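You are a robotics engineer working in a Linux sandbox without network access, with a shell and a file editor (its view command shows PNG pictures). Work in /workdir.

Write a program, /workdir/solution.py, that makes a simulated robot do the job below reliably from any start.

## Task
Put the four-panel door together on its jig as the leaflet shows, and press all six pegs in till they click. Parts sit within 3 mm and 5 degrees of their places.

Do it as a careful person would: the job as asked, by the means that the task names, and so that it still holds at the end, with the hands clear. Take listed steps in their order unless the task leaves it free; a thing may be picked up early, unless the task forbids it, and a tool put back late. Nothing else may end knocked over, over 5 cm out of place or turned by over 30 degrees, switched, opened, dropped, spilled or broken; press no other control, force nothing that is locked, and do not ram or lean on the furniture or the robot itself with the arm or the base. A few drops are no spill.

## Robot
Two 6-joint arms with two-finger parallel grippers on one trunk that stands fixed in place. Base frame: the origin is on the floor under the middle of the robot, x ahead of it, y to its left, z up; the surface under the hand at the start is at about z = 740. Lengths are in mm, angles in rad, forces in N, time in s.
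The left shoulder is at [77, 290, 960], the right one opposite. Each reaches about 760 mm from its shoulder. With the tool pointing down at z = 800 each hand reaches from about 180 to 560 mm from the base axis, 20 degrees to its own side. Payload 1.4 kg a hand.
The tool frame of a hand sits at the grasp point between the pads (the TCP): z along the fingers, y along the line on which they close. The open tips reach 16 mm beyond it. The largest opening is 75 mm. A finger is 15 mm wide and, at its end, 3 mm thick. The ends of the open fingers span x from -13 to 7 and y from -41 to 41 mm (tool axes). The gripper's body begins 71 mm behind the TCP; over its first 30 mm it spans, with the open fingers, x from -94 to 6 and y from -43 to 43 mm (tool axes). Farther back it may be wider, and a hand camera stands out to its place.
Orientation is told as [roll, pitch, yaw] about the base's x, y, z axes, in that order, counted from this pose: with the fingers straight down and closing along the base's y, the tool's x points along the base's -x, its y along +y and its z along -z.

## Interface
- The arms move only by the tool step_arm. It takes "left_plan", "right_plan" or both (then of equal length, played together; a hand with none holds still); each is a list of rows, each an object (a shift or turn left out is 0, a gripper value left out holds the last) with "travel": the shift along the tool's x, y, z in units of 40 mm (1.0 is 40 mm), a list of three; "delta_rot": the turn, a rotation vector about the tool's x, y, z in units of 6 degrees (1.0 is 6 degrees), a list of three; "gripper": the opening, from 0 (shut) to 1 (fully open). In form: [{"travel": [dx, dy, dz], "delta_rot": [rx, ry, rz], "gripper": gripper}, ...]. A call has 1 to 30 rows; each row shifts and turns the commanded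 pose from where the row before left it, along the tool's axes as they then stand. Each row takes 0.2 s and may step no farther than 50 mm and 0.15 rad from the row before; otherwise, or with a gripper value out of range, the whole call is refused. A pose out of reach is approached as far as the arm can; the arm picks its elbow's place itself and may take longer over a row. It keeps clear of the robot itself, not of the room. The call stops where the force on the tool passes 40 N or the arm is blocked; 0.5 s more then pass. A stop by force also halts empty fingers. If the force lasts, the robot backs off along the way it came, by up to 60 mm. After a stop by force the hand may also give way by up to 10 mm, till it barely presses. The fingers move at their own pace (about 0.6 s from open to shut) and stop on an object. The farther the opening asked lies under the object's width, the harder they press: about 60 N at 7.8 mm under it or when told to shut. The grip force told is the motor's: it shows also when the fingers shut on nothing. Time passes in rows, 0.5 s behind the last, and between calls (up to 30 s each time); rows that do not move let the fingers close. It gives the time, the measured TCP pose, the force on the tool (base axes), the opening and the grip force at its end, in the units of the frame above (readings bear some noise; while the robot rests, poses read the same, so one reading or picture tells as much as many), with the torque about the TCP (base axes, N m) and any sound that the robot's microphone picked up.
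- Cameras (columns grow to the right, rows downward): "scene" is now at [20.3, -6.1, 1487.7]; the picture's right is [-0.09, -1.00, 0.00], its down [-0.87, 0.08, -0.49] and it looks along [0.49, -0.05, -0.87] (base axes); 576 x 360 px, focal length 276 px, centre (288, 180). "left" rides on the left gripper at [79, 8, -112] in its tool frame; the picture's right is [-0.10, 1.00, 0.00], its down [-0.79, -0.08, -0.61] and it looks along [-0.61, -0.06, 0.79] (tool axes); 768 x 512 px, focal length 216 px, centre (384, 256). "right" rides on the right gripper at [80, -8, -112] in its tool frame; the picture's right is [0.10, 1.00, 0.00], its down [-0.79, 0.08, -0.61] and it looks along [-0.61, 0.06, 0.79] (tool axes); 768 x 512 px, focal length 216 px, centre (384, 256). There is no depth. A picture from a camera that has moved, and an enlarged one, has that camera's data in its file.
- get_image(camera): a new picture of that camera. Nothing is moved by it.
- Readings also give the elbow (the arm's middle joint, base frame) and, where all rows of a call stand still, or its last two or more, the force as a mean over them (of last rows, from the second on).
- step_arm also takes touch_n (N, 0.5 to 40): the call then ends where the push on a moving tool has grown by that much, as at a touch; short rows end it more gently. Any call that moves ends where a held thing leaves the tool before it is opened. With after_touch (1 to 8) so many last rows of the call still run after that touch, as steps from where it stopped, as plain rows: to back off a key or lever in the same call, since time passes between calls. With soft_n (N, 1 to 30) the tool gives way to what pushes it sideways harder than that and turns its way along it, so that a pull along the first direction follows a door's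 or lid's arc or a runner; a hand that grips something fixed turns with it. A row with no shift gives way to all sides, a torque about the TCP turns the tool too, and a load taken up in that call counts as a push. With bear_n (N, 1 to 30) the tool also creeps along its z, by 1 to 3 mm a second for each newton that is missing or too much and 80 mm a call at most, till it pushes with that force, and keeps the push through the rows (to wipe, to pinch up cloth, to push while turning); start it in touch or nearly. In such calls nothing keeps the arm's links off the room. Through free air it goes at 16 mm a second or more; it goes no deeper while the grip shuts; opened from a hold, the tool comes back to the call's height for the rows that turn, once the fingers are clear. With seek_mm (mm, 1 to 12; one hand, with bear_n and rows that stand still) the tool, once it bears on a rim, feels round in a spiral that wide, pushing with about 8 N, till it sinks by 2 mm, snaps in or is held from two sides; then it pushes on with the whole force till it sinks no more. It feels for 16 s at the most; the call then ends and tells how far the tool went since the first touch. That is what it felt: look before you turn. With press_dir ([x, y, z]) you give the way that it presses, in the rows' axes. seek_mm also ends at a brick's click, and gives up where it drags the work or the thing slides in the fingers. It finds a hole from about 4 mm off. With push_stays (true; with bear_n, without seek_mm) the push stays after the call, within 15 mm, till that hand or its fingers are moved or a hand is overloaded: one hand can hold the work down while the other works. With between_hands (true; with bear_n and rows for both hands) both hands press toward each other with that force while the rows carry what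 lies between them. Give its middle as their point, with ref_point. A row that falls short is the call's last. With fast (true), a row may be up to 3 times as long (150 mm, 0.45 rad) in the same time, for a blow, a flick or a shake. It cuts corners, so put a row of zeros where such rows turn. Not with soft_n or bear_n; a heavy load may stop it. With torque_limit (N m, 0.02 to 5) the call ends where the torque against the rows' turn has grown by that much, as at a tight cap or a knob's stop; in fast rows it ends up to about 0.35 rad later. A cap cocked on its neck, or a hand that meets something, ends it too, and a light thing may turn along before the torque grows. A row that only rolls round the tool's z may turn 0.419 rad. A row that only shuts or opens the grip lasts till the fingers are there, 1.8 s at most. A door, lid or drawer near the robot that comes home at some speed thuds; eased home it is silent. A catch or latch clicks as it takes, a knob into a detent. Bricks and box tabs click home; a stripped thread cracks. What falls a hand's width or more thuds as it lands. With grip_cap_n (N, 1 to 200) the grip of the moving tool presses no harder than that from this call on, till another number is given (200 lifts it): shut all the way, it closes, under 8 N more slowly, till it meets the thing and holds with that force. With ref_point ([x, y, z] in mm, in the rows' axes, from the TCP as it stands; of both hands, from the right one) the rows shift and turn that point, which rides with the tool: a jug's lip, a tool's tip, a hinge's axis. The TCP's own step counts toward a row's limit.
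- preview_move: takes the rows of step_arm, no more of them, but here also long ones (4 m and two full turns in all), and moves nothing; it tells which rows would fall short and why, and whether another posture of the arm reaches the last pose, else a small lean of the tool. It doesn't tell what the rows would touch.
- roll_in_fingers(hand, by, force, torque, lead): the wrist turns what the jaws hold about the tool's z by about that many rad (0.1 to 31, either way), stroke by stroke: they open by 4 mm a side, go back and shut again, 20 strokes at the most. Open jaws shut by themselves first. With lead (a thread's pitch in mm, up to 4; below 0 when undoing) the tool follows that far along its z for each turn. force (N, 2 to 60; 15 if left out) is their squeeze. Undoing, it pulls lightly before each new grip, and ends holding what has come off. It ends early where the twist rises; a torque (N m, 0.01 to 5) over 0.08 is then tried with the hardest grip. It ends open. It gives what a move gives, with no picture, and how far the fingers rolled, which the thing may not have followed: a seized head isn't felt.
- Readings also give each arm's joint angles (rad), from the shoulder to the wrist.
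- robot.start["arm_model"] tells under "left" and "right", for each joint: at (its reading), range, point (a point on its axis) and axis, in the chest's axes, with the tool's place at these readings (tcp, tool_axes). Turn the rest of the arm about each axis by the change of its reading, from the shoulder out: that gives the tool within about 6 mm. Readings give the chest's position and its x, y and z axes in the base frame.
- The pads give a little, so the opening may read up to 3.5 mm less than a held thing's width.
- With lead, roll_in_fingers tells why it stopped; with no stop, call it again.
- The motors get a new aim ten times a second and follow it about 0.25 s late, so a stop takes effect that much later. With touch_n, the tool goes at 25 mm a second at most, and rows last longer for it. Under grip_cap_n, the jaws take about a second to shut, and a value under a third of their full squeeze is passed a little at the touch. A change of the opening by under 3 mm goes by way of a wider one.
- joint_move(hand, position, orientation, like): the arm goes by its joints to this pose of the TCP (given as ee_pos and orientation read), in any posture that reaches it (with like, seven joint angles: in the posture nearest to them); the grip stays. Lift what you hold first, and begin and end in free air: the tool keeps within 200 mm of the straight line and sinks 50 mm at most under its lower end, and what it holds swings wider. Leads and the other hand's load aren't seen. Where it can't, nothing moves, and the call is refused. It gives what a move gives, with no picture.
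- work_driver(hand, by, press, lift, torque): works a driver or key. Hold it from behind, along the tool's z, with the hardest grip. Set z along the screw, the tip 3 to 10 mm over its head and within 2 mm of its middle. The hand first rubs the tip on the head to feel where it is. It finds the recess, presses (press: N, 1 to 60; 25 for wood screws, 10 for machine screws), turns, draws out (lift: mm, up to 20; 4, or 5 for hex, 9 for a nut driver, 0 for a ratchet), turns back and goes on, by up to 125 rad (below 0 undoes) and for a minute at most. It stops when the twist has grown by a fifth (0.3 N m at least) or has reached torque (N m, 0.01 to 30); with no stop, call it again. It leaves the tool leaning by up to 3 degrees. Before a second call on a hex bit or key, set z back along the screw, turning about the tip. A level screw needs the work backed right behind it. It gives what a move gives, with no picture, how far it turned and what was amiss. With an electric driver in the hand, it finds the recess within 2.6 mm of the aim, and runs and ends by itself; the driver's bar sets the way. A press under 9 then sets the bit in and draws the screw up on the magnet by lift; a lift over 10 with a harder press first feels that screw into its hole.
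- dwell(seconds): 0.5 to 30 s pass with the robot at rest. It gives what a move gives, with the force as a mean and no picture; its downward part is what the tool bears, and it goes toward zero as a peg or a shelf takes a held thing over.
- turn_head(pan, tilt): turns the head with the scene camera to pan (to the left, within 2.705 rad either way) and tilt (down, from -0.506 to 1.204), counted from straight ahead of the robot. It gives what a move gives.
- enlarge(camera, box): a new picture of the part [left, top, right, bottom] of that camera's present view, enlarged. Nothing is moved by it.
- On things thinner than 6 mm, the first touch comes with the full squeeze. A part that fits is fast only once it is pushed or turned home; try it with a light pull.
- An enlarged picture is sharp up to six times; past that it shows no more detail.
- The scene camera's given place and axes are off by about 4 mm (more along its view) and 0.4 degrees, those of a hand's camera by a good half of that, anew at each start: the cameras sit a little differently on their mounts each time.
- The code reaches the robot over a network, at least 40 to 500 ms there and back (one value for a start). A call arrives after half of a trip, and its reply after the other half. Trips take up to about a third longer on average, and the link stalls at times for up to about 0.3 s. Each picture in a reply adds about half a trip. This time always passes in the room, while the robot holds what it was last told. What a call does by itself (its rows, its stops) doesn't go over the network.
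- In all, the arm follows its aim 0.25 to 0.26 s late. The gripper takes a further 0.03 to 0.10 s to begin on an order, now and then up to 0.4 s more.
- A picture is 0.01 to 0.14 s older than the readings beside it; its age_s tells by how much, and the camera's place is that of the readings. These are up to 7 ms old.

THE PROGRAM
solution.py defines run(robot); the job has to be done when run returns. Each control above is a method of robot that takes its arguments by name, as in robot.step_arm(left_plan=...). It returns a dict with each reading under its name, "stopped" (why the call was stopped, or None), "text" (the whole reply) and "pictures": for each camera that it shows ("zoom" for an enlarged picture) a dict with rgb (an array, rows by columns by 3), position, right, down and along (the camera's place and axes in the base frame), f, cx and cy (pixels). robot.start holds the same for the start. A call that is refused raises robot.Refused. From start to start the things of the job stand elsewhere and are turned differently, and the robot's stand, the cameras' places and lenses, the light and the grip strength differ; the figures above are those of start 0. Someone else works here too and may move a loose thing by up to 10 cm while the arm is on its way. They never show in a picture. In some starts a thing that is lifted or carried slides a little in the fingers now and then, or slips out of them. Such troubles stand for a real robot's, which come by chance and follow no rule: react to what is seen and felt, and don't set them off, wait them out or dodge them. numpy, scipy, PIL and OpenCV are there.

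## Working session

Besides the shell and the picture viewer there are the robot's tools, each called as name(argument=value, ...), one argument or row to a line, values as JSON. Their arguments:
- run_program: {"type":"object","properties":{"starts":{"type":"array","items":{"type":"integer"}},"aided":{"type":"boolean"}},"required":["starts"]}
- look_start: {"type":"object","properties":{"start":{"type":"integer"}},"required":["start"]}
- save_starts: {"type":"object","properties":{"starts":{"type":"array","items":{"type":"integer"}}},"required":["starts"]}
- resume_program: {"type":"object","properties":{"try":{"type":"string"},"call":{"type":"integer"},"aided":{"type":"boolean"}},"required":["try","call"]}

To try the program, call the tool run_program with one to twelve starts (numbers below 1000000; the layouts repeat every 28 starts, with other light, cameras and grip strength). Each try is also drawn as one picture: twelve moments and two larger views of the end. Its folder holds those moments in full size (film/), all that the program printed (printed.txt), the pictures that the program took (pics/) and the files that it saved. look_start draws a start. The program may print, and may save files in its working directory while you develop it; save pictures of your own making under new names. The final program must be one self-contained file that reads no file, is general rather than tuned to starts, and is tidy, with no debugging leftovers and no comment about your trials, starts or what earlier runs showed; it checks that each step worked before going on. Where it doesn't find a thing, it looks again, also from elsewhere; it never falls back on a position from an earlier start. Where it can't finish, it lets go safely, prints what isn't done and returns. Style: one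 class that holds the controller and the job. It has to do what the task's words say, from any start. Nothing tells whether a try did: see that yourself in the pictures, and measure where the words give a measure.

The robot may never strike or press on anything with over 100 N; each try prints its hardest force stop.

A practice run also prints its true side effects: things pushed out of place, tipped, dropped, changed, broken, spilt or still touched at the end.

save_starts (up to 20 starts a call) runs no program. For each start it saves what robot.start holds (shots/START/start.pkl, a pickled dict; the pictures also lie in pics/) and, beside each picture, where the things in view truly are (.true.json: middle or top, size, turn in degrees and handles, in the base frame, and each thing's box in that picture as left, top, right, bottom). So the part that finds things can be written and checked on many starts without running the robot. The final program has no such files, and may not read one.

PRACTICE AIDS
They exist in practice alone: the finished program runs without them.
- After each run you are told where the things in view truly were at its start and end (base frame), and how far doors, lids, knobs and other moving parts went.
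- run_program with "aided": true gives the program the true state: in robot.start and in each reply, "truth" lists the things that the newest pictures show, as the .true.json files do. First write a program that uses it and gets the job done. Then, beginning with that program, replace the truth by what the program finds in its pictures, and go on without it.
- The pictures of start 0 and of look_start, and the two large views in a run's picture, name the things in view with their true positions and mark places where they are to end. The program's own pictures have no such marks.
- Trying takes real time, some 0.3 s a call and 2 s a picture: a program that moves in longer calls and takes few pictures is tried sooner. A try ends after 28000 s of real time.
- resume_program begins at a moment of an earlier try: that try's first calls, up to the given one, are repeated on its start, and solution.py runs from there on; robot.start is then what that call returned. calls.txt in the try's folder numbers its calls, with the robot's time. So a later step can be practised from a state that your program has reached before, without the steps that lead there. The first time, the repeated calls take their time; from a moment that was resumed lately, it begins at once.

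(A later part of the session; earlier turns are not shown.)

```bash
cd /workdir && cat src/20_vision.py src/30_kin.py
```

```text
    # ---------------------------------------------------------------- fitting pictures

    @staticmethod
    def camera_pose(picture):
        T = np.eye(4)
        T[:3, :3] = Rotation.from_matrix(
            np.stack([picture[k] for k in ("right", "down", "along")], 1)).as_matrix()
        T[:3, 3] = picture["position"]
        return T

    @staticmethod
    def project(picture, camera, points):
        p = (np.asarray(points, float) - camera[:3, 3]) @ camera[:3, :3]
        return p[..., :2] / np.maximum(p[..., 2:], 1) * picture["f"] + (picture["cx"], picture["cy"])

    @staticmethod
    def rays(picture, camera, pixels):
        d = (np.asarray(pixels, float) - (picture["cx"], picture["cy"])) / picture["f"]
        return np.concatenate([d, np.ones_like(d[..., :1])], -1) @ camera[:3, :3].T

    @staticmethod
    def sample(image, pixels):
        """Image values at pixel positions of any array shape."""
        at = (np.asarray(pixels) - .5).astype(np.float32).reshape(-1, 2)
        grid = np.resize(at, (len(at) // 1024 + 1, 1024, 2))
        out = cv2.remap(image, grid, None, cv2.INTER_LINEAR, borderMode=cv2.BORDER_REPLICATE)
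        return out.reshape(-1, *image.shape[2:])[:len(at)].reshape(*np.shape(pixels)[:-1], *image.shape[2:])

    @staticmethod
    def chroma(rgb):
        log = np.log(np.maximum(rgb, 0) + 2)
        return np.stack([log[..., 0] - log[..., 1], log[..., 2] - log[..., 1], log[..., 1]], -1)

    @staticmethod
    def mismatch(colour, material):
        """Squared distance of a chroma from a material's."""
        return (((colour[..., :2] - COLOUR[material, :2]) / SPREAD[material]) ** 2).sum(-1)

    def colour_cast(self, rgb):
        """Channel gains that bring the table, the largest greenish area, to its own colour."""
        colour = self.chroma(cv2.blur(rgb, (5, 5)).astype(np.float32))[::3, ::3].reshape(-1, 3)
        colour = colour[(colour[:, 2] > 4.0) & (colour[:, 2] < 5.45)]
        green = colour[(colour[:, 0] + .6 * colour[:, 1] < -.09) & (colour[:, 0] < .06)]
        a, b = np.median(green[:, :2], 0) - COLOUR[TABLE, :2] if len(green) > 100 else (0, 0)
        return np.exp([-a, 0, -b]).astype(np.float32)

    @staticmethod
    def cast(origin, directions, things):
        """Depth, material, face normal and owner of what each ray meets first."""
        with np.errstate(divide="ignore", invalid="ignore"):
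            depth = np.where(directions[:, 2] < 0, (TABLE_Z - origin[2]) / directions[:, 2], 1e5)
            material, owner = np.full(len(depth), TABLE), np.full(len(depth), -1)
            normal = np.tile([0., 0, 1], (len(depth), 1))
            along = unit(directions)
            for index, thing in enumerate(things):
                form = SHAPES[thing.kind]
                corners = apply(thing.pose, form.corners) - origin
                middle = corners.mean(0)
                size = ((corners - middle) ** 2).sum(1).max()
                near = np.flatnonzero(middle @ middle - (along @ middle) ** 2 < size)
                for plane, stuff in zip(form.planes @ inv(thing.pose), form.materials):
                    rate = directions[near] @ plane[:, :3].T
                    t = -(plane[:, :3] @ origin + plane[:, 3]) / rate
                    entries = np.where(rate < 0, t, -np.inf)
                    enter, leave = entries.max(1), np.where(rate >= 0, t, np.inf).min(1)
                    hit = (enter < leave) & (enter > 0) & (enter < depth[near])
                    at = near[hit]
                    depth[at], material[at], owner[at] = enter[hit], stuff, index
                    normal[at] = unit(plane[entries[hit].argmax(1), :3])
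        return depth, material, normal, owner

    @staticmethod
    def peg_outline(peg, eye):
        """Points and directions along both sides of a peg and round its ends."""
        axis, rows = peg.pose[:3, 2], []
        sides = [(h, a) for h in np.arange(4, PEG_LENGTH - 3, 1.3) for a in (0, np.pi)]
        ends = [(h, sign * a) for h, sign in ((PEG_ROUND, -1), (PEG_LENGTH - PEG_ROUND, 1)) for a in np.linspace(.5, 2.64, 11)]
        for height, angle in sides + ends:
            view = unit(peg.pose[:3, 3] + axis * height - eye)
            side = unit(np.cross(axis, view))
            out = side * np.cos(angle) + np.cross(view, side) * np.sin(angle)
            rim = unit(out - axis * (out @ axis)) * (PEG_RADIUS - PEG_ROUND) + out * PEG_ROUND
            rows.append(np.r_[peg.pose[:3, 3] + axis * height + rim, np.cross(view, out)])
        return np.array(rows)

    def expected_edges(self, picture, camera, things, tracked):
        """The edge points of the tracked things that should show, and what lies on either side."""
        eye, rows = camera[:3, 3], []
        for index, thing in enumerate(things):
            if not any(thing is t for t in tracked):
                continue
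            form, R = SHAPES[thing.kind], thing.pose[:3, :3]
            if thing.kind == "peg":
                outline = self.peg_outline(thing, eye)
                rows.append(np.c_[outline, np.tile([index, PEG], (len(outline), 1))])
                continue
            view = apply(inv(thing.pose), eye) - form.edges[:, :3]
            facing = ((view * form.edges[:, 6:9]).sum(1) > 0) | ((view * form.edges[:, 9:]).sum(1) > 0)
            for part, inner in ((form.edges[facing], -1), (form.rims, HOLE)):
                rows.append(np.c_[apply(thing.pose, part[:, :3]), part[:, 3:6] @ R.T,
                                  np.tile([index, inner], (len(part), 1))])
        rows = np.vstack(rows)
        pixel = self.project(picture, camera, rows[:, :3])
        depth = (rows[:, :3] - eye) @ camera[:3, 2]
        size = np.array(picture["rgb"].shape[1::-1])
        keep = (depth > 30) & (pixel > 5).all(1) & (pixel < size - 5).all(1)
        rows, pixel, depth = rows[keep], pixel[keep], depth[keep]
        point, owner, inner = rows[:, :3], rows[:, 6].astype(int), rows[:, 7].astype(int)
        along = self.project(picture, camera, point + .1 * rows[:, 3:6]) - pixel
        across = unit(along)[:, ::-1] * (1, -1)
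        step = (.5 * picture["f"] / depth)[:, None] * across
        hits = [self.cast(eye, self.rays(picture, camera, pixel + s * step), things) for s in (-1, 1)]
        (d0, m0, n0, o0), (d1, m1, n1, o1) = hits
        own0, own1 = (o0 == owner) & (abs(d0 - depth) < 4), (o1 == owner) & (abs(d1 - depth) < 4)
        shows = (own0 | own1) & (np.minimum(d0, d1) > depth - 3)
        shows = np.where(inner == PEG, np.minimum(d0, d1) > depth - 4.5, shows)
        m0, m1 = np.where(inner == PEG, PEG, m0), np.where(inner == HOLE, HOLE, m1)
        m0, m1 = np.where(inner == HOLE, WOOD, m0), np.where((inner == HOLE) & ~own0, WOOD, m1)
        slope = n1[:, 2] - n0[:, 2]
        keep = shows & (m0 != GRIPPER) & (m1 != GRIPPER) & ((m0 != m1) | (abs(slope) > .5))
        keep &= (np.linalg.norm(along, axis=1) * depth / picture["f"] > .03) & (np.maximum(d0, d1) < 3e3)
        keep &= (m0 != m1) | (m0 == WOOD) | (m0 == ORANGE) | (m0 == RACK)
        step_up = COLOUR[m1, 2] - COLOUR[m0, 2] + .45 * slope
        return SimpleNamespace(point=point[keep], pixel=pixel[keep], across=across[keep], owner=owner[keep],
                               before=m0[keep], after=m1[keep], step=step_up[keep])

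    def match_edges(self, picture, edges, reach):
        """Offset of each expected edge along its normal, and the trust in it."""
        pitch = max(1.0, reach / 10)
        image = cv2.GaussianBlur(picture["image"], (0, 0), .7 * pitch)
        offsets = np.arange(-round(reach / pitch) - 4, round(reach / pitch) + 5) * pitch
        line = edges.pixel[:, None] + offsets[None, :, None] * edges.across[:, None]
        aside = edges.across[:, None, ::-1] * (1, -1) * 1.3 * pitch
        profile = sum(self.sample(image, line + k * aside) for k in (-1, 0, 1)) / 3
        opponent = profile @ np.array([[.33, 2.5, 0], [.34, -2.5, -1.5], [.33, 0, 1.5]], np.float32)
        slope = np.linalg.norm(opponent[:, 4:-2] - opponent[:, 2:-4], axis=-1)
        left, peak, right = slope[:, :-2], slope[:, 1:-1], slope[:, 2:]
        before = self.chroma(profile[:, :-8] + profile[:, 1:-7] + profile[:, 2:-6])
        after = self.chroma(profile[:, 6:-2] + profile[:, 7:-1] + profile[:, 8:])
        crease = (edges.before == edges.after)[:, None]
        rise = after[..., 2] - before[..., 2]
        cost = self.mismatch(before, edges.before[:, None]) + self.mismatch(after, edges.after[:, None])
        cost += ((rise - edges.step[:, None]) / .35) ** 2
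        cost += 20 * (crease & (rise * np.sign(edges.step[:, None]) < .07))
        contrast = peak / (profile[:, 4:-4].mean(-1) + 15)
        score = 2 * np.log(contrast + 1e-3) - cost / 2 - 1.5 * (offsets[4:-4] / reach) ** 2
        score[(peak < left) | (peak < right)] = -1e3
        best = np.arange(len(score)), score.argmax(1)
        bend = np.minimum(left[best] + right[best] - 2 * peak[best], -1e-3)
        offset = offsets[4:-4][best[1]] + pitch * np.clip((left[best] - right[best]) / (2 * bend), -.5, .5)
        trust = np.clip(contrast[best] / .15 - .25, 0, 1) * np.clip((16 - cost[best]) / 8, 0, 1)
        return offset, trust * (score[best] > -100) * np.where(crease[:, 0], .5, 1)

    def likeness(self, picture, blur):
        """One map for each material: how much each pixel looks like it."""
        colour = self.chroma(cv2.GaussianBlur(picture["image"], (0, 0), 1.0))
        maps = np.stack([np.exp(-self.mismatch(colour, m) / 2 - ((colour[..., 2] - 4.9 - COLOUR[m, 2]) / .45) ** 2 / 2)
                         / SPREAD[m].prod() for m in range(len(COLOUR))], -1)
        maps[..., HOLE] = 0
        maps[..., WOOD] += maps[..., FENCE]
        maps[..., FENCE] = 0
        maps /= maps.sum(-1, keepdims=True) + .5
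        maps[..., FENCE] = maps[..., WOOD]
        return cv2.GaussianBlur(maps.astype(np.float32), (0, 0), blur)

    def aim_roughly(self, picture, camera, things, tracked, pivot, span):
        """Turn the camera about the pivot, up to span rad, till the outlines fall into place."""
        edges = self.expected_edges(picture, camera, things, tracked)
        pick = np.flatnonzero((edges.before != edges.after) & (edges.after != HOLE))
        if len(pick) < 20:
            return camera
        pick = pick[::len(pick) // 300 + 1]
        point, across = edges.point[pick], edges.across[pick]
        for width, blur in ((span, 2.5), (span / 4, 1.5)):
            maps = self.likeness(picture, blur)
            height, length = maps.shape[:2]
            steps = np.linspace(-width, width, 15)
            turns = np.array(list(itertools.product(steps, steps, steps[1::2])))
            local = np.einsum("kji,nj->kni", Rotation.from_rotvec(turns).as_matrix(), point - pivot) + pivot
            pixel, score = self.project(picture, camera, local), 0
            for side, own, other in ((-1, edges.before, edges.after), (1, edges.after, edges.before)):
                at = np.clip(pixel + side * 1.6 * blur * across, 0, (length - 1, height - 1)).astype(int)
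                score += (maps[at[..., 1], at[..., 0], own[pick]] - maps[at[..., 1], at[..., 0], other[pick]]).mean(1)
            best = turns[np.argmax(score - .03 * ((turns / span) ** 2).sum(1))]
            camera = pose(pivot, best) @ pose(-pivot) @ camera
        return camera

    def fit(self, pictures, camera, doubt, things, tracked, reaches=(12, 6, 3, 2)):
        """Refine the camera and the tracked things; each gets the share of its edges that was found.

        doubt is a square root of the camera's covariance (mm and rad, base axes). A thing's own doubt
        is in its own axes, or None where it is known. Things that ride on the hand follow the camera.
        """
        free = [t for t in tracked if t.doubt is not None]
        scale = block_diag(doubt, *[t.doubt for t in free])
        total, H = np.zeros(len(scale)), np.eye(len(scale))
        for reach in reaches:
            found = []
            for picture in pictures:
                edges = self.expected_edges(picture, camera, things, tracked)
                if len(edges.point):
                    span = reach * max(1, picture.get("zoom", 1) ** .7)
                    offset, edges.trust = self.match_edges(picture, edges, span)
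                    edges.target = (edges.pixel * edges.across).sum(1) + offset
                    edges.local = np.array([apply(inv(t.pose), edges.point) for t in things])[
                        edges.owner, np.arange(len(offset))]
                    edges.picture, edges.noise = picture, span / reach * .5
                    found.append(edges)
            if not found:
                break
            for tight in (.7, .5, .35, .3):
                H, g = np.eye(len(scale)), -total
                for edges in found:
                    J, edges.error = self.edge_errors(edges, camera, things, free)
                    weight = edges.trust / (1 + (edges.error / (2 * edges.noise * reach * tight)) ** 2) ** 2
                    J = J @ scale
                    H += J.T @ (J * weight[:, None]) / (2 * edges.noise) ** 2
                    g -= J.T @ (weight * edges.error) / (2 * edges.noise) ** 2
                step = np.linalg.solve(H, g)
                total, change = total + step, scale @ step
                shift = moved(camera, change[:6]) @ inv(camera)
                camera = shift @ camera
                for k, thing in enumerate(free, 1):
                    thing.pose = thing.pose @ pose(change[6 * k:6 * k + 3], change[6 * k + 3:6 * k + 6])
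                for thing in things:
                    if thing.rides:
                        thing.pose = shift @ thing.pose
        spread = np.sqrt(np.diag(scale @ np.linalg.solve(H, scale.T)))
        for k, thing in enumerate(free, 1):
            thing.spread = spread[6 * k:6 * k + 6]
        for index, thing in enumerate(things):
            good = [((abs(e.error) < 2.5 * e.noise) & (e.trust > .2))[(e.owner == index) & (e.before != e.after)]
                    for e in found]
            thing.shown, thing.found = sum(len(k) for k in good), sum(int(k.sum()) for k in good)
        return SimpleNamespace(camera=camera, spread=spread[:6], edges=found)

    def edge_errors(self, edges, camera, things, free):
        """Distances of the model's edge points from the picture's edges, and their derivatives."""
        poses = np.array([t.pose for t in things])[edges.owner]
        arm = np.einsum("nij,nj->ni", poses[:, :3, :3], edges.local) + poses[:, :3, 3] - camera[:3, 3]
        p = arm @ camera[:3, :3]
        lateral = (edges.across * p[:, :2]).sum(1) / p[:, 2]
        picture = edges.picture
        error = lateral * picture["f"] + edges.across @ (picture["cx"], picture["cy"]) - edges.target
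        pull = (np.c_[edges.across, -lateral] * picture["f"] / p[:, 2:]) @ camera[:3, :3].T
        J = np.zeros((len(arm), 6 + 6 * len(free)))
        still = ~np.array([t.rides for t in things])[edges.owner]
        J[:, :6] = -np.c_[pull, np.cross(arm, pull)] * still[:, None]
        for k, thing in enumerate(free, 1):
            own = edges.owner == next(i for i, t in enumerate(things) if t is thing)
            push = pull[own] @ thing.pose[:3, :3]
            J[own, 6 * k:6 * k + 6] = np.c_[push, np.cross(edges.local[own], push)]
        return J, error

    # ---------------------------------------------------------------- arm geometry

    @staticmethod
    def forward(arm, q):
        """TCP pose at joint angles q."""
        s = arm.side
        steps = (pose(arm.base, (0, 0, s * q[0])), pose((SHOULDER, 0, 0), (0, q[1], 0)),
                 pose((0, 0, UPPER_ARM), (0, q[2] - KINK, 0)), pose((0, 0, FOREARM), (0, q[3] + KINK, 0)),
                 pose((0, 0, WRIST_LINK), (s * (q[4] - np.pi / 2), 0, 0)), pose(turn=(0, 0, s * q[5])), pose(TOOL))
        return np.linalg.multi_dot(steps)

    def jacobian(self, arm, q):
        here = self.forward(arm, q)
        return np.array([twist(here, self.forward(arm, q + d)) for d in np.eye(6) * 1e-4]).T * 1e4

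    @staticmethod
    def joints(arm, T, offset=0):
        """Joint angles for TCP poses, and how far (rad) they stay from the arm's limits."""
        s = arm.side
        wrist = T[..., :3, 3] - T[..., :3, :3] @ TOOL - arm.base
        azimuth = np.arctan2(wrist[..., 1], wrist[..., 0])
        c, n = np.cos(azimuth)[..., None], np.sin(azimuth)[..., None]
        ahead, aside, above = c * T[..., 0, :3] + n * T[..., 1, :3], c * T[..., 1, :3] - n * T[..., 0, :3], T[..., 2, :3]
        lean = np.arctan2(ahead[..., 2], above[..., 2]) % (2 * np.pi)
        across = np.cos(lean)[..., None] * ahead - np.sin(lean)[..., None] * above
        out = np.hypot(wrist[..., 0], wrist[..., 1]) - SHOULDER - WRIST_LINK * np.sin(lean)
        up = wrist[..., 2] - WRIST_LINK * np.cos(lean)
        span = np.hypot(out, up)
        bend = np.arccos(np.clip((span ** 2 - UPPER_ARM ** 2 - FOREARM ** 2) / (2 * UPPER_ARM * FOREARM), -1, 1))
        lift = np.arctan2(out, up) - np.arctan2(FOREARM * np.sin(bend), UPPER_ARM + FOREARM * np.cos(bend))
        q = np.stack([s * azimuth, lift, bend + KINK, lean - lift - bend - KINK,
                      np.arccos(np.clip(s * aside[..., 2], -1, 1)), s * np.arctan2(-across[..., 1], across[..., 0])], -1)
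        room = np.minimum(q - offset - arm.limits[:, 0], arm.limits[:, 1] - q + offset).min(-1)
        balls = np.einsum("...ij,mj->...mi", T[..., :3, :3], BALLS[:, :3]) + T[..., None, :3, 3]
        balls[..., 1] = abs(balls[..., 1])
        stand = (np.linalg.norm(np.maximum(balls - STAND, 0), axis=-1) - BALLS[:, 3]).min(-1) - 6
        return q, np.minimum(room, np.minimum(UPPER_ARM + FOREARM - span, stand) / 150)
```

```bash
cd /workdir && cat src/40_motion.py src/50_look.py
```

```text
    def error_basis(self, arm, read, travelled):
        """How the offsets of the tool, the joints and the base show at the TCP."""
        q = self.joints(arm, read)[0]
        J, R = self.jacobian(arm, q), read[:3, :3]
        basis = np.c_[block_diag(1.5 * R, .01 * R), JOINT_OFFSET * J, .015 * J[:, 1:4] * np.sin(np.cumsum(q[1:4])),
                      .002 * J * np.clip(arm.slack + (q - arm.q) / BACKLASH, -1, 1), np.diag([8, 8, 1.5, .003, .006, .006])]
        return SimpleNamespace(q=q, basis=basis, local=.003 * J, travelled=travelled)

    def hand_error(self, arm, read):
        """Mean and covariance of the twist from a read pose to the true one, learnt from the looks."""
        looks = arm.looks[-30:]
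        ahead = np.linalg.norm(twist(arm.read, read) * LEVER)
        points = looks + [self.error_basis(arm, read, arm.travelled + ahead)]
        basis, local = np.vstack([p.basis for p in points]), np.vstack([p.local for p in points])
        q, way = np.array([p.q for p in points]), np.array([p.travelled for p in points])
        alike = np.exp(-((q[:, None] - q) ** 2).sum(-1) / (2 * .5 ** 2))
        recent = np.exp(-abs(way[:, None] - way) / 200)
        K = basis @ basis.T + local @ local.T * np.kron(alike, np.ones((6, 6)))
        K += np.kron(recent + .003 * np.eye(len(points)), np.diag([1, 1, .7, .004, .004, .004]) ** 2)
        if not looks:
            return np.zeros(6), K
        gain = np.linalg.solve(K[:-6, :-6], K[:-6, -6:]).T
        return gain @ np.concatenate([p.error for p in looks]), K[-6:, -6:] - gain @ K[:-6, -6:]

    def tool(self, arm):
        """Where the TCP truly is."""
        return moved(arm.read, self.hand_error(arm, arm.read)[0])

    def aim(self, arm, goal):
        """The pose to be read when the TCP is truly at the goal."""
        read = goal
        for _ in range(3):
            read = moved(goal, -self.hand_error(arm, read)[0])
        return read

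    # ---------------------------------------------------------------- moving

    def play(self, arm, poses, grip=None, **options):
        """Send commanded poses, a row each. Returns the reply of the last call."""
        rows, last = [], arm.command
        for T in poses:
            start, change = last, twist(last, T)
            count = int(max(np.linalg.norm(change[:3]) / 48, np.linalg.norm(change[3:]) / .145)) + 1
            for k in range(1, count + 1):
                step, last = inv(last) @ moved(start, change * k / count), moved(start, change * k / count)
                rows.append({"travel": (step[:3, 3] / 40).tolist(),
                             "delta_rot": (Rotation.from_matrix(step[:3, :3]).as_rotvec(degrees=True) / 6).tolist()})
        if grip is not None:
            rows[0]["gripper"] = float(np.clip(grip / 75, 0, 1))
        for k in range(0, len(rows), 30):
            reply = self.note(self.robot.step_arm(**{arm.name + "_plan": rows[k:k + 30]}, **options))
            if reply["stopped"]:
                arm.command = arm.read.copy()
                return reply
        arm.command = last
        return reply

    def follow(self, arm, path, free=True, **options):
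        """Lead the joints along a path, ahead of their friction. In free air their lag is learnt."""
        rest, poses, joint = arm.q, [], np.arange(6)
        for q in path:
            turns = abs(q - rest) > LEAST_TURN
            arm.way, rest = np.where(turns, q > rest, arm.way), np.where(turns, q, rest)
            poses.append(self.forward(arm, q + arm.lag[arm.way, joint]))
        far = abs(rest - arm.q) > .01
        reply = self.play(arm, poses, **options)
        miss = np.linalg.norm(twist(arm.read, self.forward(arm, path[-1])) * LEVER)
        if reply["stopped"] or miss > (20 if free else 45):
            arm.command = arm.read.copy()
            raise Setback("the %s arm was held up" % arm.name)
        if free:
            arm.lag[arm.way, joint] += .4 * far * (path[-1] - arm.q)
            arm.lag = np.clip(arm.lag, LAG - .018, LAG + .018)
        return reply

    def line(self, arm, start, end, stride):
        """Joint angles along the straight line between two read poses, easing in at the end."""
        change = twist(start, end)
        length = np.linalg.norm(change * LEVER * (1, 1, 1, 2, 2, 2))
        shares = np.linspace(0, 1, int(length / stride) + 2)[1:]
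        if length * shares[0] > 8:
            shares = np.insert(shares, -1, 1 - 3 / length)
        return [self.joints(arm, moved(start, change * share))[0] for share in shares]

    def glide(self, arm, *goals, stride=20, **options):
        """Move in straight lines through true poses."""
        stops = [arm.read] + [self.aim(arm, goal) for goal in goals]
        return self.follow(arm, [q for a, b in zip(stops, stops[1:]) for q in self.line(arm, a, b, stride)], **options)

    def settle(self, arm, goal, within=1.0, tries=4):
        """Nudge the TCP till it rests at a true pose. Returns how far off it stays."""
        target = self.aim(arm, goal)
        for _ in range(tries):
            if not within < np.linalg.norm(twist(arm.read, target) * LEVER) < 10:
                break
            self.play(arm, [moved(arm.command, twist(arm.read, target))])
        return np.linalg.norm(twist(arm.read, target) * LEVER)

    def press(self, arm, force):
        """Bear straight down with this force, by the joints' own springiness."""
        q = arm.q - force * self.jacobian(arm, arm.q)[2] / STIFFNESS
        self.play(arm, [self.forward(arm, q + .7 * arm.lag[(q > arm.q).astype(int), np.arange(6)])] * 2)

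    def raised(self, arm, T, z=CRUISE_Z):
        """The pose lifted to a height, drawn toward the arm's base where it would be out of reach."""
        T = moved(T, [0, 0, max(z - T[2, 3], 0)])
        inward = unit((arm.base - T[:3, 3]) * (1, 1, 0))
        options = [moved(T, inward * d) for d in range(0, 90, 6)]
        return max(options, key=lambda option: min(self.joints(arm, option)[1], .06))

    def above(self, arm, goal, height):
        """A true pose within reach, so much higher than the goal."""
        read = self.aim(arm, goal)
        return moved(goal, self.raised(arm, read, read[2, 3] + height)[:3, 3] - read[:3, 3])

    def travel(self, arm, goal, grip=None):
        """Go to a true pose over everything that lies on the table."""
        target = self.aim(arm, goal)
        up, over = self.raised(arm, arm.read), self.raised(arm, target)
        a, b = self.joints(arm, up)[0], self.joints(arm, over)[0]
        count = int(max(abs(b - a) / (.07, .08, .1, .1, .1, .13))) + 1
        swing = [self.forward(arm, a + (b - a) * k / count) for k in range(1, count + 1)]
        path = (self.line(arm, arm.read, up, 25) + [self.joints(arm, self.raised(arm, T))[0] for T in swing]
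                + self.line(arm, over, target, 20))
        return self.follow(arm, path, grip=grip)

    def set_grip(self, arm, width, **options):
        return self.play(arm, [arm.command], grip=width, **options)

    def park(self, arm):
        self.travel(arm, pose((190, -arm.side * 520, 1000)) @ DOWN)
        arm.parked = True

    # ---------------------------------------------------------------- looking

    def picture(self, name, whole=None, camera=None, around=None, zoom=1):
        """A new picture, or an enlarged one of the part of a whole picture around a point."""
        if whole is None:
            picture = dict(self.robot.get_image(camera=name)["pictures"][name])
        else:
            size = np.array(whole["rgb"].shape[1::-1])
            corner = np.clip(self.project(whole, camera, around) - size / zoom / 2, 0, size - size / zoom)
            reply = self.robot.enlarge(camera=name, box=np.r_[corner, corner + size / zoom].tolist())
            picture = dict(reply["pictures"]["zoom"], zoom=zoom)
        picture["image"] = picture["rgb"].astype(np.float32) * self.gains[name]
        return picture

    def eye_from_fingertips(self, arm):
        """Where the hand's camera sits on the tool, by how it sees the open fingertips; None if unclear."""
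        picture = self.picture(arm.name, self.robot.start["pictures"][arm.name], arm.mount, (6, 0, 10), 4)
        ys, zs = np.arange(-11, 11, .15), np.arange(2, 30, .15)
        A, b = np.zeros((3, 3)), np.zeros(3)
        for side in (-1, 1):
            tip = np.array([6.2, side * (arm.width / 2 + 1.65), 15.3])
            grid = np.stack(np.broadcast_arrays(tip[0], tip[1] + ys[None], zs[:, None]), -1)
            patch = self.sample(picture["image"], self.project(picture, arm.mount, grid))
            patch = cv2.GaussianBlur(patch, (0, 0), 1.5).mean(-1)
            ground, finger = np.median(patch[-20:]), np.percentile(patch[:20], 8)
            labels = cv2.connectedComponents((patch < (ground + finger) / 2).astype(np.uint8))[1]
            if finger > .8 * ground or not labels[0].any():
                return None
            rows, columns = np.nonzero(labels == np.bincount(labels[0][labels[0] > 0]).argmax())
            end = rows > rows.max() - 12
            if not 120 < end.sum() < 360 or rows.max() > len(zs) - 20:
                return None
            ray = unit((tip[0], tip[1] + ys[columns[end]].mean(), zs[np.sort(rows)[-8]]) - arm.mount[:3, 3])
            A += np.eye(3) - np.outer(ray, ray)
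            b += tip - ray * (ray @ tip)
        eye = np.linalg.solve(A, b)
        return eye if np.linalg.norm(eye - arm.mount[:3, 3]) < 10 else None

    def calibrate(self, arm):
        """Place the hand's camera, from two views of the fingertips that agree."""
        eyes = []
        for k in range(8):
            self.travel(arm, pose((200 + 30 * (k % 2), -arm.side * (300 + 25 * k), 980)) @ DOWN, grip=75)
            eye = self.eye_from_fingertips(arm)
            if eye is not None:
                alike = [other for other in eyes if np.linalg.norm(other - eye) < .8]
                eyes.append(eye)
                if alike:
                    eyes = [eye, alike[0]]
                    break
        self.trace("eyes", k, np.array(eyes).reshape(-1, 3) - arm.mount[:3, 3])
        if eyes:
            arm.mount[:3, 3] = np.median(eyes, 0)
        self.park(arm)

    @staticmethod
    def hand(arm, tool, rides=True):
        """The fingers and the gripper's body, which hide part of every view."""
        jaw = pose((0, arm.width / 2, 0))
        return [thing("finger", tool @ jaw, rides=rides), thing("palm", tool, rides=rides),
                thing("finger", tool @ np.diag([1.0, -1, 1, 1]) @ jaw, rides=rides)]

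    @staticmethod
    def doubt_of(t):
        """How a thing that is looked for may have moved."""
        if t.kind == "peg":
            return PINCHED if t.rides else STANDS
        return HELD if t.rides else SWINGS if t.kind == "rail" and t.placed else TOUCHED

    def look(self, arm, targets=(), around=None, zoom=3, learn=True):
        """Locate the hand, what it holds and the things near it. Returns the TCP's pose, or None."""
        error, covariance = self.hand_error(arm, arm.read)
        tool = moved(arm.read, error)
        lever = np.eye(6)
        lever[:3, 3:] = np.cross(tool[:3, :3] @ arm.mount[:3, 3], np.eye(3))
        doubt = lever @ np.linalg.cholesky(covariance + np.diag([1, 1, 1, .004, .004, .004]) ** 2)
        if arm.held:
            arm.held.pose = tool @ arm.grasp
        pictures = [self.picture(arm.name)]
        if around is not None:
            pictures.append(self.picture(arm.name, pictures[0], tool @ arm.mount, around, zoom))
        near = [t for t in self.things if np.linalg.norm(t.pose[:2, 3] - tool[:2, 3]) < (420 if t.doubt is None else 300)]
        before = [(t.pose, t.doubt) for t in near]
        rough = np.sqrt(covariance.diagonal()[3:].max())
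        for span in (0, .05) if rough < .015 else (.14 if rough > .03 else .05,):
            camera = tool @ arm.mount
            for t, (T, own) in zip(near, before):
                sought = any(t is k for k in targets) or t.rides and t.kind != "peg"
                t.pose, t.doubt = T, self.doubt_of(t) if sought else None if t.rides else own
            scene = near + self.hand(arm, tool)
            if span:
                camera = self.aim_roughly(pictures[0], camera, scene, [t for t in near if not t.rides], tool[:3, 3], span)
                for t in scene:
                    t.pose = camera @ inv(tool @ arm.mount) @ t.pose if t.rides else t.pose
            result = self.fit(pictures, camera, doubt * (2 if span else 1), scene, near,
                              (12, 8, 5, 3, 2) if span else (12, 6, 3, 2) if targets else (7, 4, 2))
            sure = [t for t in near if self.seen(t) and not t.rides]
            worked = sum(t.found for t in sure) > max(40, .35 * sum(t.shown for t in near if not t.rides))
            if worked and all(self.seen(t) or t.shown < 20 for t in targets):
                break
        self.trace("look", arm, pictures, result, near, worked, twist(tool, result.camera @ inv(arm.mount)))
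        for t, (T, own) in zip(near, before):
            wanted = t.rides or any(t is k for k in targets)
            wanted |= not t.placed and np.linalg.norm(T[:2, 3] - tool[:2, 3]) < 170
            t.pose, t.doubt = t.pose if worked and wanted and self.seen(t) else T, own
        if not worked:
            return None
        tool = result.camera @ inv(arm.mount)
        if arm.held:
            arm.grasp = inv(tool) @ arm.held.pose if self.seen(arm.held) else arm.grasp
            arm.held.pose = tool @ arm.grasp
        if learn:
            arm.looks.append(self.error_basis(arm, arm.read, arm.travelled))
            arm.looks[-1].error = twist(arm.read, tool)
        return tool

    @staticmethod
    def seen(t):
        """Whether the last fit found a thing where it was looked for."""
        return t.found >= 10 and t.found > .5 * t.shown
```

```bash
cd /workdir && cat src/55_survey.py src/60_plan.py
```

```text
    # ---------------------------------------------------------------- finding things

    @staticmethod
    def distance(kind, points):
        """Signed distance of points, in a thing's own axes, from its blocks."""
        planes, points = SHAPES[kind].planes, np.asarray(points)
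        depths = planes[..., :3] @ points.reshape(-1, 3).T + planes[..., 3:]
        return depths.max(1).min(0).reshape(points.shape[:-1])

    def footprint(self, t, level=9):
        """Distance of each cell of the table's map from a thing."""
        local = apply(inv(t.pose), TABLE_MAP)
        local[..., 2] = level
        near = np.hypot(local[..., 0], local[..., 1]) < SHAPES[t.kind].radius + 40
        away = np.full(near.shape, 40.0)
        away[near] = self.distance(t.kind, local[near])
        return away

    def map_table(self):
        """Enlarged pictures from the head, and how much each cell of the table's map looks like each material."""
        whole = self.picture("scene")
        camera = self.camera_pose(whole)
        tiles = [self.picture("scene", whole, camera, (x, y, TABLE_Z), 3)
                 for x, side in ((640, 480), (310, 440)) for y in (-side, 0, side)]
        for picture in [whole] + tiles:
            pixel = self.project(picture, camera, TABLE_MAP)
            inside = ((pixel > 2) & (pixel < np.array(picture["rgb"].shape[1::-1]) - 2)).all(-1)
            seen = self.sample(cv2.GaussianBlur(picture["image"], (0, 0), .7), pixel)
            image = seen if picture is whole else np.where(inside[..., None], seen, image)
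        colour = self.chroma(image)
        image *= np.exp(4.9 - np.median(colour[..., 2][self.mismatch(colour, TABLE) < 2]))
        return SimpleNamespace(tiles=tiles, camera=camera, image=image, maps=self.likeness({"image": image}, .3))

    def matches(self, kind, layers, yaws):
        """For each cell, how well a thing of this kind fits there, and at which yaw.

        Each layer is a map with the band of distances from the thing in which it should be high.
        """
        reach = int(SHAPES[kind].radius / CELL) + 8
        steps = np.arange(-reach, reach + 1) * CELL
        scores = []
        for yaw in yaws:
            score = 0
            for layer, level, low, high in layers:
                cells = np.stack(np.broadcast_arrays(steps[:, None], steps[None], level), -1)
                away = self.distance(kind, apply(flat(0, 0, 0, -yaw), cells))
                band = ((away > low) & (away < high)).astype(np.float32)
                score = score + cv2.filter2D(layer, -1, band / band.sum(), borderType=cv2.BORDER_CONSTANT)
            scores.append(score / len(layers))
        return np.max(scores, 0), np.asarray(yaws)[np.argmax(scores, 0)]

    def match_at(self, kind, score, yaw, doubt):
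        cell = np.unravel_index(score.argmax(), score.shape)
        return thing(kind, flat(*TABLE_MAP[cell][:2], TABLE_Z, yaw[cell]), doubt)

    def find_fixtures(self, view):
        """The jig, the rack and the pegs that stand in it; None unless they show clearly."""
        table, dark = view.maps[..., TABLE], view.maps[..., [MAT, RACK, PEG]].sum(-1)
        wood = view.maps[..., WOOD]
        score, yaw = self.matches("jig", [(dark + wood, 4, -np.inf, 0), (wood, 12, -np.inf, 0), (table, 4, 4, 14)],
                                  np.arange(-.6, .61, .05))
        jig = self.match_at("jig", score, yaw, TOUCHED)
        outside = self.footprint(jig, 4) > 6
        score, yaw = self.matches("rack", [(dark * outside, 9, -np.inf, 0), (table, 9, 7, 13)], np.arange(0, np.pi, .06))
        rack = self.match_at("rack", score, yaw, TOUCHED)
        self.fit(view.tiles, view.camera, np.zeros((6, 6)), [jig, rack], [jig, rack], (5, 3, 2))
        if not (self.seen(jig) and self.seen(rack)):
            return None
        jig.doubt, rack.doubt = None, RESTING
        pegs = [thing("peg", rack.pose @ flat((k - 2.5) * RACK_PITCH, 0, 4), STANDS / 2) for k in range(6)]
        return [jig, rack] + pegs

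    def find_parts(self, view, fixed, wanted):
        """The loose parts that show on the map, at most so many of each kind."""
        free = np.min([self.footprint(t) for t in fixed if t.kind != "peg"], 0) > 4
        board = self.footprint(self.jig, 4) < 8
        ground = view.maps[..., TABLE] + view.maps[..., MAT] * board
        wood = view.maps[..., WOOD] + view.maps[..., RACK] * ~board
        scores = {kind: self.matches(kind, [((view.maps[..., ORANGE] if kind == "panel" else wood) * free, 9, -np.inf, 1),
                                            (np.maximum(ground, .7 * ~free), 9, 8, 14)], np.arange(0, np.pi, np.pi / 48))
                  for kind in wanted if wanted[kind]}
        parts = []
        for _ in range(2 * sum(wanted.values())):
            kinds = [kind for kind in scores if sum(t.kind == kind for t in parts) < wanted[kind]]
            kind = max(kinds, key=lambda kind: scores[kind][0].max(), default=None)
            if kind is None or scores[kind][0].max() < .65:
                break
            part = self.match_at(kind, *scores[kind], TOUCHED)
            if self.distance("jig", apply(inv(self.jig.pose) @ part.pose, (0, 0, 4))) < 0:
                part.pose[2, 3] += BOARD
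            self.fit(view.tiles, view.camera, np.zeros((6, 6)), fixed + parts + [part], [part], (5, 3, 2))
            self.trace("found", part, round(float(scores[kind][0].max()), 2), part.found, part.shown)
            taken = self.footprint(part) < 8
            for other in scores if self.seen(part) else [kind]:
                scores[other][0][taken] = 0
            if self.seen(part):
                part.doubt = RESTING
                parts.append(part)
        return parts

    def face_stile(self, view, stile):
        """Turn the stile's axes so that its holes, and so its groove, are at +x."""
        spots = np.array([(x, k * RAIL_PITCH + y, THICK) for x in (5.7, 7.7, 9.7) for y in (-2, 0, 2) for k in (-1, 0, 1)])
        shade = [0, 0]
        for tile in view.tiles:
            pixels = self.project(tile, view.camera, apply(stile.pose, [spots, spots * (-1, 1, 1)]))
            inside = ((pixels > 2) & (pixels < np.array(tile["rgb"].shape[1::-1]) - 2)).all((0, 2))
            shade += (self.sample(tile["image"], pixels).mean(-1) * inside).sum(1)
        if shade[1] < shade[0]:
            stile.pose = stile.pose @ flat(0, 0, 0, np.pi)

    def map_clutter(self, view):
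        """Signed distance of each cell from whatever else stands about, and from the table's edge."""
        odd = self.mismatch(self.chroma(cv2.blur(view.image, (3, 3))), TABLE) > 2.5
        known = [self.footprint(t, 4 if t.kind == "jig" else 9) for t in self.things]
        odd &= (np.min(known, 0) > 16) & (TABLE_MAP[..., 0] > 300)
        odd = cv2.morphologyEx(odd.astype(np.uint8), cv2.MORPH_CLOSE, np.ones((3, 3)))
        _, labels, stats, _ = cv2.connectedComponentsWithStats(cv2.morphologyEx(odd, cv2.MORPH_OPEN, np.ones((4, 4))))
        odd = ((stats[labels, cv2.CC_STAT_AREA] * CELL ** 2 > 3000) & (labels > 0)).astype(np.uint8)
        return CELL * (cv2.distanceTransform(1 - odd, cv2.DIST_L2, 5) - cv2.distanceTransform(odd, cv2.DIST_L2, 5))

    def survey(self):
        """Look over the table, with the arms out of the way, for every part that isn't on the jig yet."""
        for arm in self.arms.values():
            if not arm.parked:
                self.park(arm)
        self.note(self.robot.turn_head(pan=.12 * np.sin(2 * self.surveys), tilt=1.0 - .06 * np.sin(1.3 * self.surveys)))
        self.surveys += 1
        view = self.map_table()
        if not self.things:
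            self.things = self.find_fixtures(view) or []
            if not self.things:
                raise Setback("the jig and the peg rack can't be made out")
            self.jig = self.things[0]
        fixed = [t for t in self.things if t.placed or t.kind not in GRASPS]
        known = [t for t in self.things if not t.placed and t.kind in GRASPS]
        wanted = {kind: sum(slot[0] == kind for slot in SLOTS) - sum(t.kind == kind for t in fixed) for kind in GRASPS}
        parts = self.find_parts(view, fixed, wanted)
        for k, part in enumerate(parts):
            same = [t for t in known if t.kind == part.kind and np.linalg.norm(t.pose[:3, 3] - part.pose[:3, 3]) < 6
                    and abs(np.sin(yaw_of(t.pose) - yaw_of(part.pose))) < .06]
            if same:
                parts[k], same[0].groove = same[0], None
            elif part.kind == "stile":
                self.face_stile(view, part)
        self.things = fixed + parts
        self.clutter = self.map_clutter(view)

    def read_grooves(self, arm, rail, tool, end):
        """Tell from the notches beside one of its tenons which sides of a rail are grooved; None if unclear."""
        camera = tool @ arm.mount
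        picture = self.picture(arm.name, self.robot.start["pictures"][arm.name], camera, apply(rail.pose, (end * 55, 0, 9)), 5)
        ys, zs = np.arange(12.2, 16.1, .25), np.arange(15.5, 2, -.25)
        notches = []
        for side in (1, -1):
            face = np.stack(np.broadcast_arrays(end * 54.6, side * ys[None], zs[:, None]), -1)
            patch = self.sample(picture["image"], self.project(picture, camera, apply(rail.pose, face)))
            shade = np.log(patch.reshape(len(zs), 2, -1, 3).mean(2) + 3)
            steps = shade[:-3] - shade[3:]
            notches.append(float(abs(2 * steps[4:-4] - steps[:-8] - steps[8:]).max()))
        self.trace("grooves", np.round(notches, 2).tolist())
        if max(notches) < .5 or any(.3 < notch < .5 for notch in notches):
            return None
        return int(notches[0] > .4) - int(notches[1] > .4)

    def inspect(self, rail):
        """Look at a rail's ends from close by till it is clear which of its sides are grooved."""
        views = [(end, offset, tilt) for end in (1, -1) for offset in (45, 20, 70) for tilt in np.arange(0, .75, .1)]
        poses = np.array([grasp_pose(end * offset, 0, np.pi * (end > 0), tilt, 26) for end, offset, tilt in views])
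        beyond = np.array([abs(apply(T, self.arms["left"].mount[:3, 3])[0]) for T in poses])
        room = np.array([self.room(arm, rail.pose @ poses) for arm in self.arms.values()])
        cost = abs(beyond - 150) / 20 + .15 / np.clip(room, .01, .3) + [(2 * (tilt - .3)) ** 2 for _, _, tilt in views]
        cost[(room < .05) | (self.clearance(rail.pose @ poses, 54, rail) < 6)] = np.inf
        for _ in range(4):
            side, k = np.unravel_index(cost.argmin(), cost.shape)
            if not np.isfinite(cost[side, k]):
                break
            arm = self.arms[HANDS[side]]
            tool = self.approach(arm, rail, poses[k], 54, (45, 0))
            rail.groove = self.read_grooves(arm, rail, tool, views[k][0])
            if rail.groove is not None:
                return
            cost[side] += [3 * (end == views[k][0]) for end, _, _ in views]
            cost[side, k] = np.inf
        raise Setback("a rail's grooves can't be made out")

    # ---------------------------------------------------------------- planning

    def room(self, arm, poses):
        """How far the joints stay from their limits at true TCP poses."""
        return self.joints(arm, poses, self.joints(arm, self.tool(arm))[0] - arm.q)[1]

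    def gaps(self, points, ignore=None):
        """Distance of points from the things on the table. Clutter is taken to rise from its rim."""
        gap = self.sample(self.clutter, (points - TABLE_MAP[0, 0])[..., 1::-1] / CELL + .5)
        gap = np.minimum(np.maximum(gap, .8 * gap + .6 * (points[..., 2] - TABLE_Z - 20)), 30)
        low = points[..., 2] < TABLE_Z + 70
        for t in self.things:
            kind = "room for a peg" if t.kind == "peg" else t.kind
            reach = SHAPES[kind].radius + 30
            near = low & (abs(points[..., 1] - t.pose[1, 3]) < reach) & (abs(points[..., 0] - t.pose[0, 3]) < reach)
            if t is not ignore and not t.rides and near.any():
                gap[near] = np.minimum(gap[near], self.distance(kind, apply(inv(t.pose), points[near])))
        return gap

    def clearance(self, poses, opening, ignore=None, off_table=True, held=np.zeros((0, 3))):
        """The least room round the hand and points of what it holds. All but its body may be let near the table."""
        if not len(poses):
            return np.zeros(0)
        jaw = FINGER + (0, opening / 2, 0)
        points = np.tensordot(poses[:, :3, :3], np.vstack([held, jaw, jaw * (1, -1, 1), BODY]), (2, 1)).swapaxes(1, 2)
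        points = points + poses[:, None, :3, 3]
        height = points[..., 2] - TABLE_Z
        height[:, :-len(BODY)] += 0 if off_table else 20
        gap = np.minimum(self.gaps(points, ignore), height)
        gap[:, -len(BODY):] -= 8
        return gap.min(1)

    def grasp_costs(self, part, places, spare=SPARE_OPENING):
        """For each arm and grasp, the cost of holding the part at all these places; inf where it can't."""
        ways = GRASPS[part.kind]
        poses = np.array(places)[:, None] @ ways.poses
        room = np.array([self.room(arm, poses).min(0) for arm in self.arms.values()])
        gap, reached = np.zeros(len(ways.cost)), room.max(0) > .05
        if reached.any():
            gap[reached] = np.min([self.clearance(T[reached], ways.width + spare, part) for T in poses], 0)
        cost = ways.cost + .15 / np.clip(room, .01, .3) + 4 / np.clip(gap, 1, 6)
        return np.where((room > .05) & (gap > 2.5), cost, np.inf)

    @staticmethod
    def turns_for(part, y):
        """The turns, 0 or half round, in which a part may go into its place."""
        if part.kind == "stile":
            return [0]
        if part.kind == "rail":
            return [turn for turn, side in ((0, 1), (np.pi, -1)) if part.groove == -side * np.sign(y)]
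        return [0, np.pi]

    def slot_costs(self, part, slots):
        """The cost of each arm and grasp for sliding a part in, by its place and its turn."""
        span = {"rail": (-100, -56), "stile": (-158, -147), "panel": (-171, -112), "muntin": (-150, -92)}[part.kind]
        return {(slot, turn): self.grasp_costs(part, [self.jig.pose @ flat(x, slot[2], BOARD, turn) for x in span], 6)
                for slot in slots for turn in self.turns_for(part, slot[2])}

    def free_spots(self, part):
        """Poses on the open table, before the robot, where a part can be passed on or gripped anew."""
        size = SHAPES[part.kind].corners[:, :2].max(0) + 30
        outline = np.array([(x, y, 10) for x in np.linspace(-1, 1, 9) for y in np.linspace(-1, 1, 15)]) * (*size, 1)
        spots = [flat(x, y, TABLE_Z, yaw) for x in range(260, 561, 50) for y in range(-400, 401, 50)
                 for yaw in np.arange(-np.pi, np.pi, np.pi / 6)]
        points = np.array([apply(T, outline) for T in spots])
        return [T for T, gap in zip(spots, self.gaps(points, part).min(1)) if gap > 2]

    def route(self, part, slots):
        """The cheapest way of a part to one of these places, or to a spot where it is put down first."""
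        arms, ways = list(self.arms.values()), GRASPS[part.kind].poses
        here, there = self.grasp_costs(part, [part.pose]), self.slot_costs(part, slots)
        routes = [(here + cost, None, slot, turn) for (slot, turn), cost in there.items()]
        if there and np.isfinite(here.min()) and min(r[0].min() for r in routes) > 7:
            onward = np.min(list(there.values()), 0)
            spots = np.array(self.free_spots(part))
            reach = np.array([self.room(arm, spots[:, None] @ ways) for arm in arms]).swapaxes(0, 1)
            reach = np.where(reach > .05, .15 / np.clip(reach, .01, .3), np.inf)
            rough = (here + reach).min((1, 2)) + (onward + reach).min((1, 2))
            for spot in spots[np.argsort(rough + np.hypot(spots[:, 0, 3] - 350, spots[:, 1, 3]) / 400)[:20]]:
                cost = self.grasp_costs(part, [spot])
                routes.append((here + cost + (cost + onward).min() + 2, spot, None, 0))
        cost, spot, slot, turn = min(routes, key=lambda r: r[0].min(), default=(here + np.inf, None, None, 0))
        arm, way = np.unravel_index(cost.argmin(), cost.shape)
        return SimpleNamespace(part=part, cost=cost.min(), arm=arms[arm], grasp=ways[way], spot=spot, slot=slot, turn=turn)
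```

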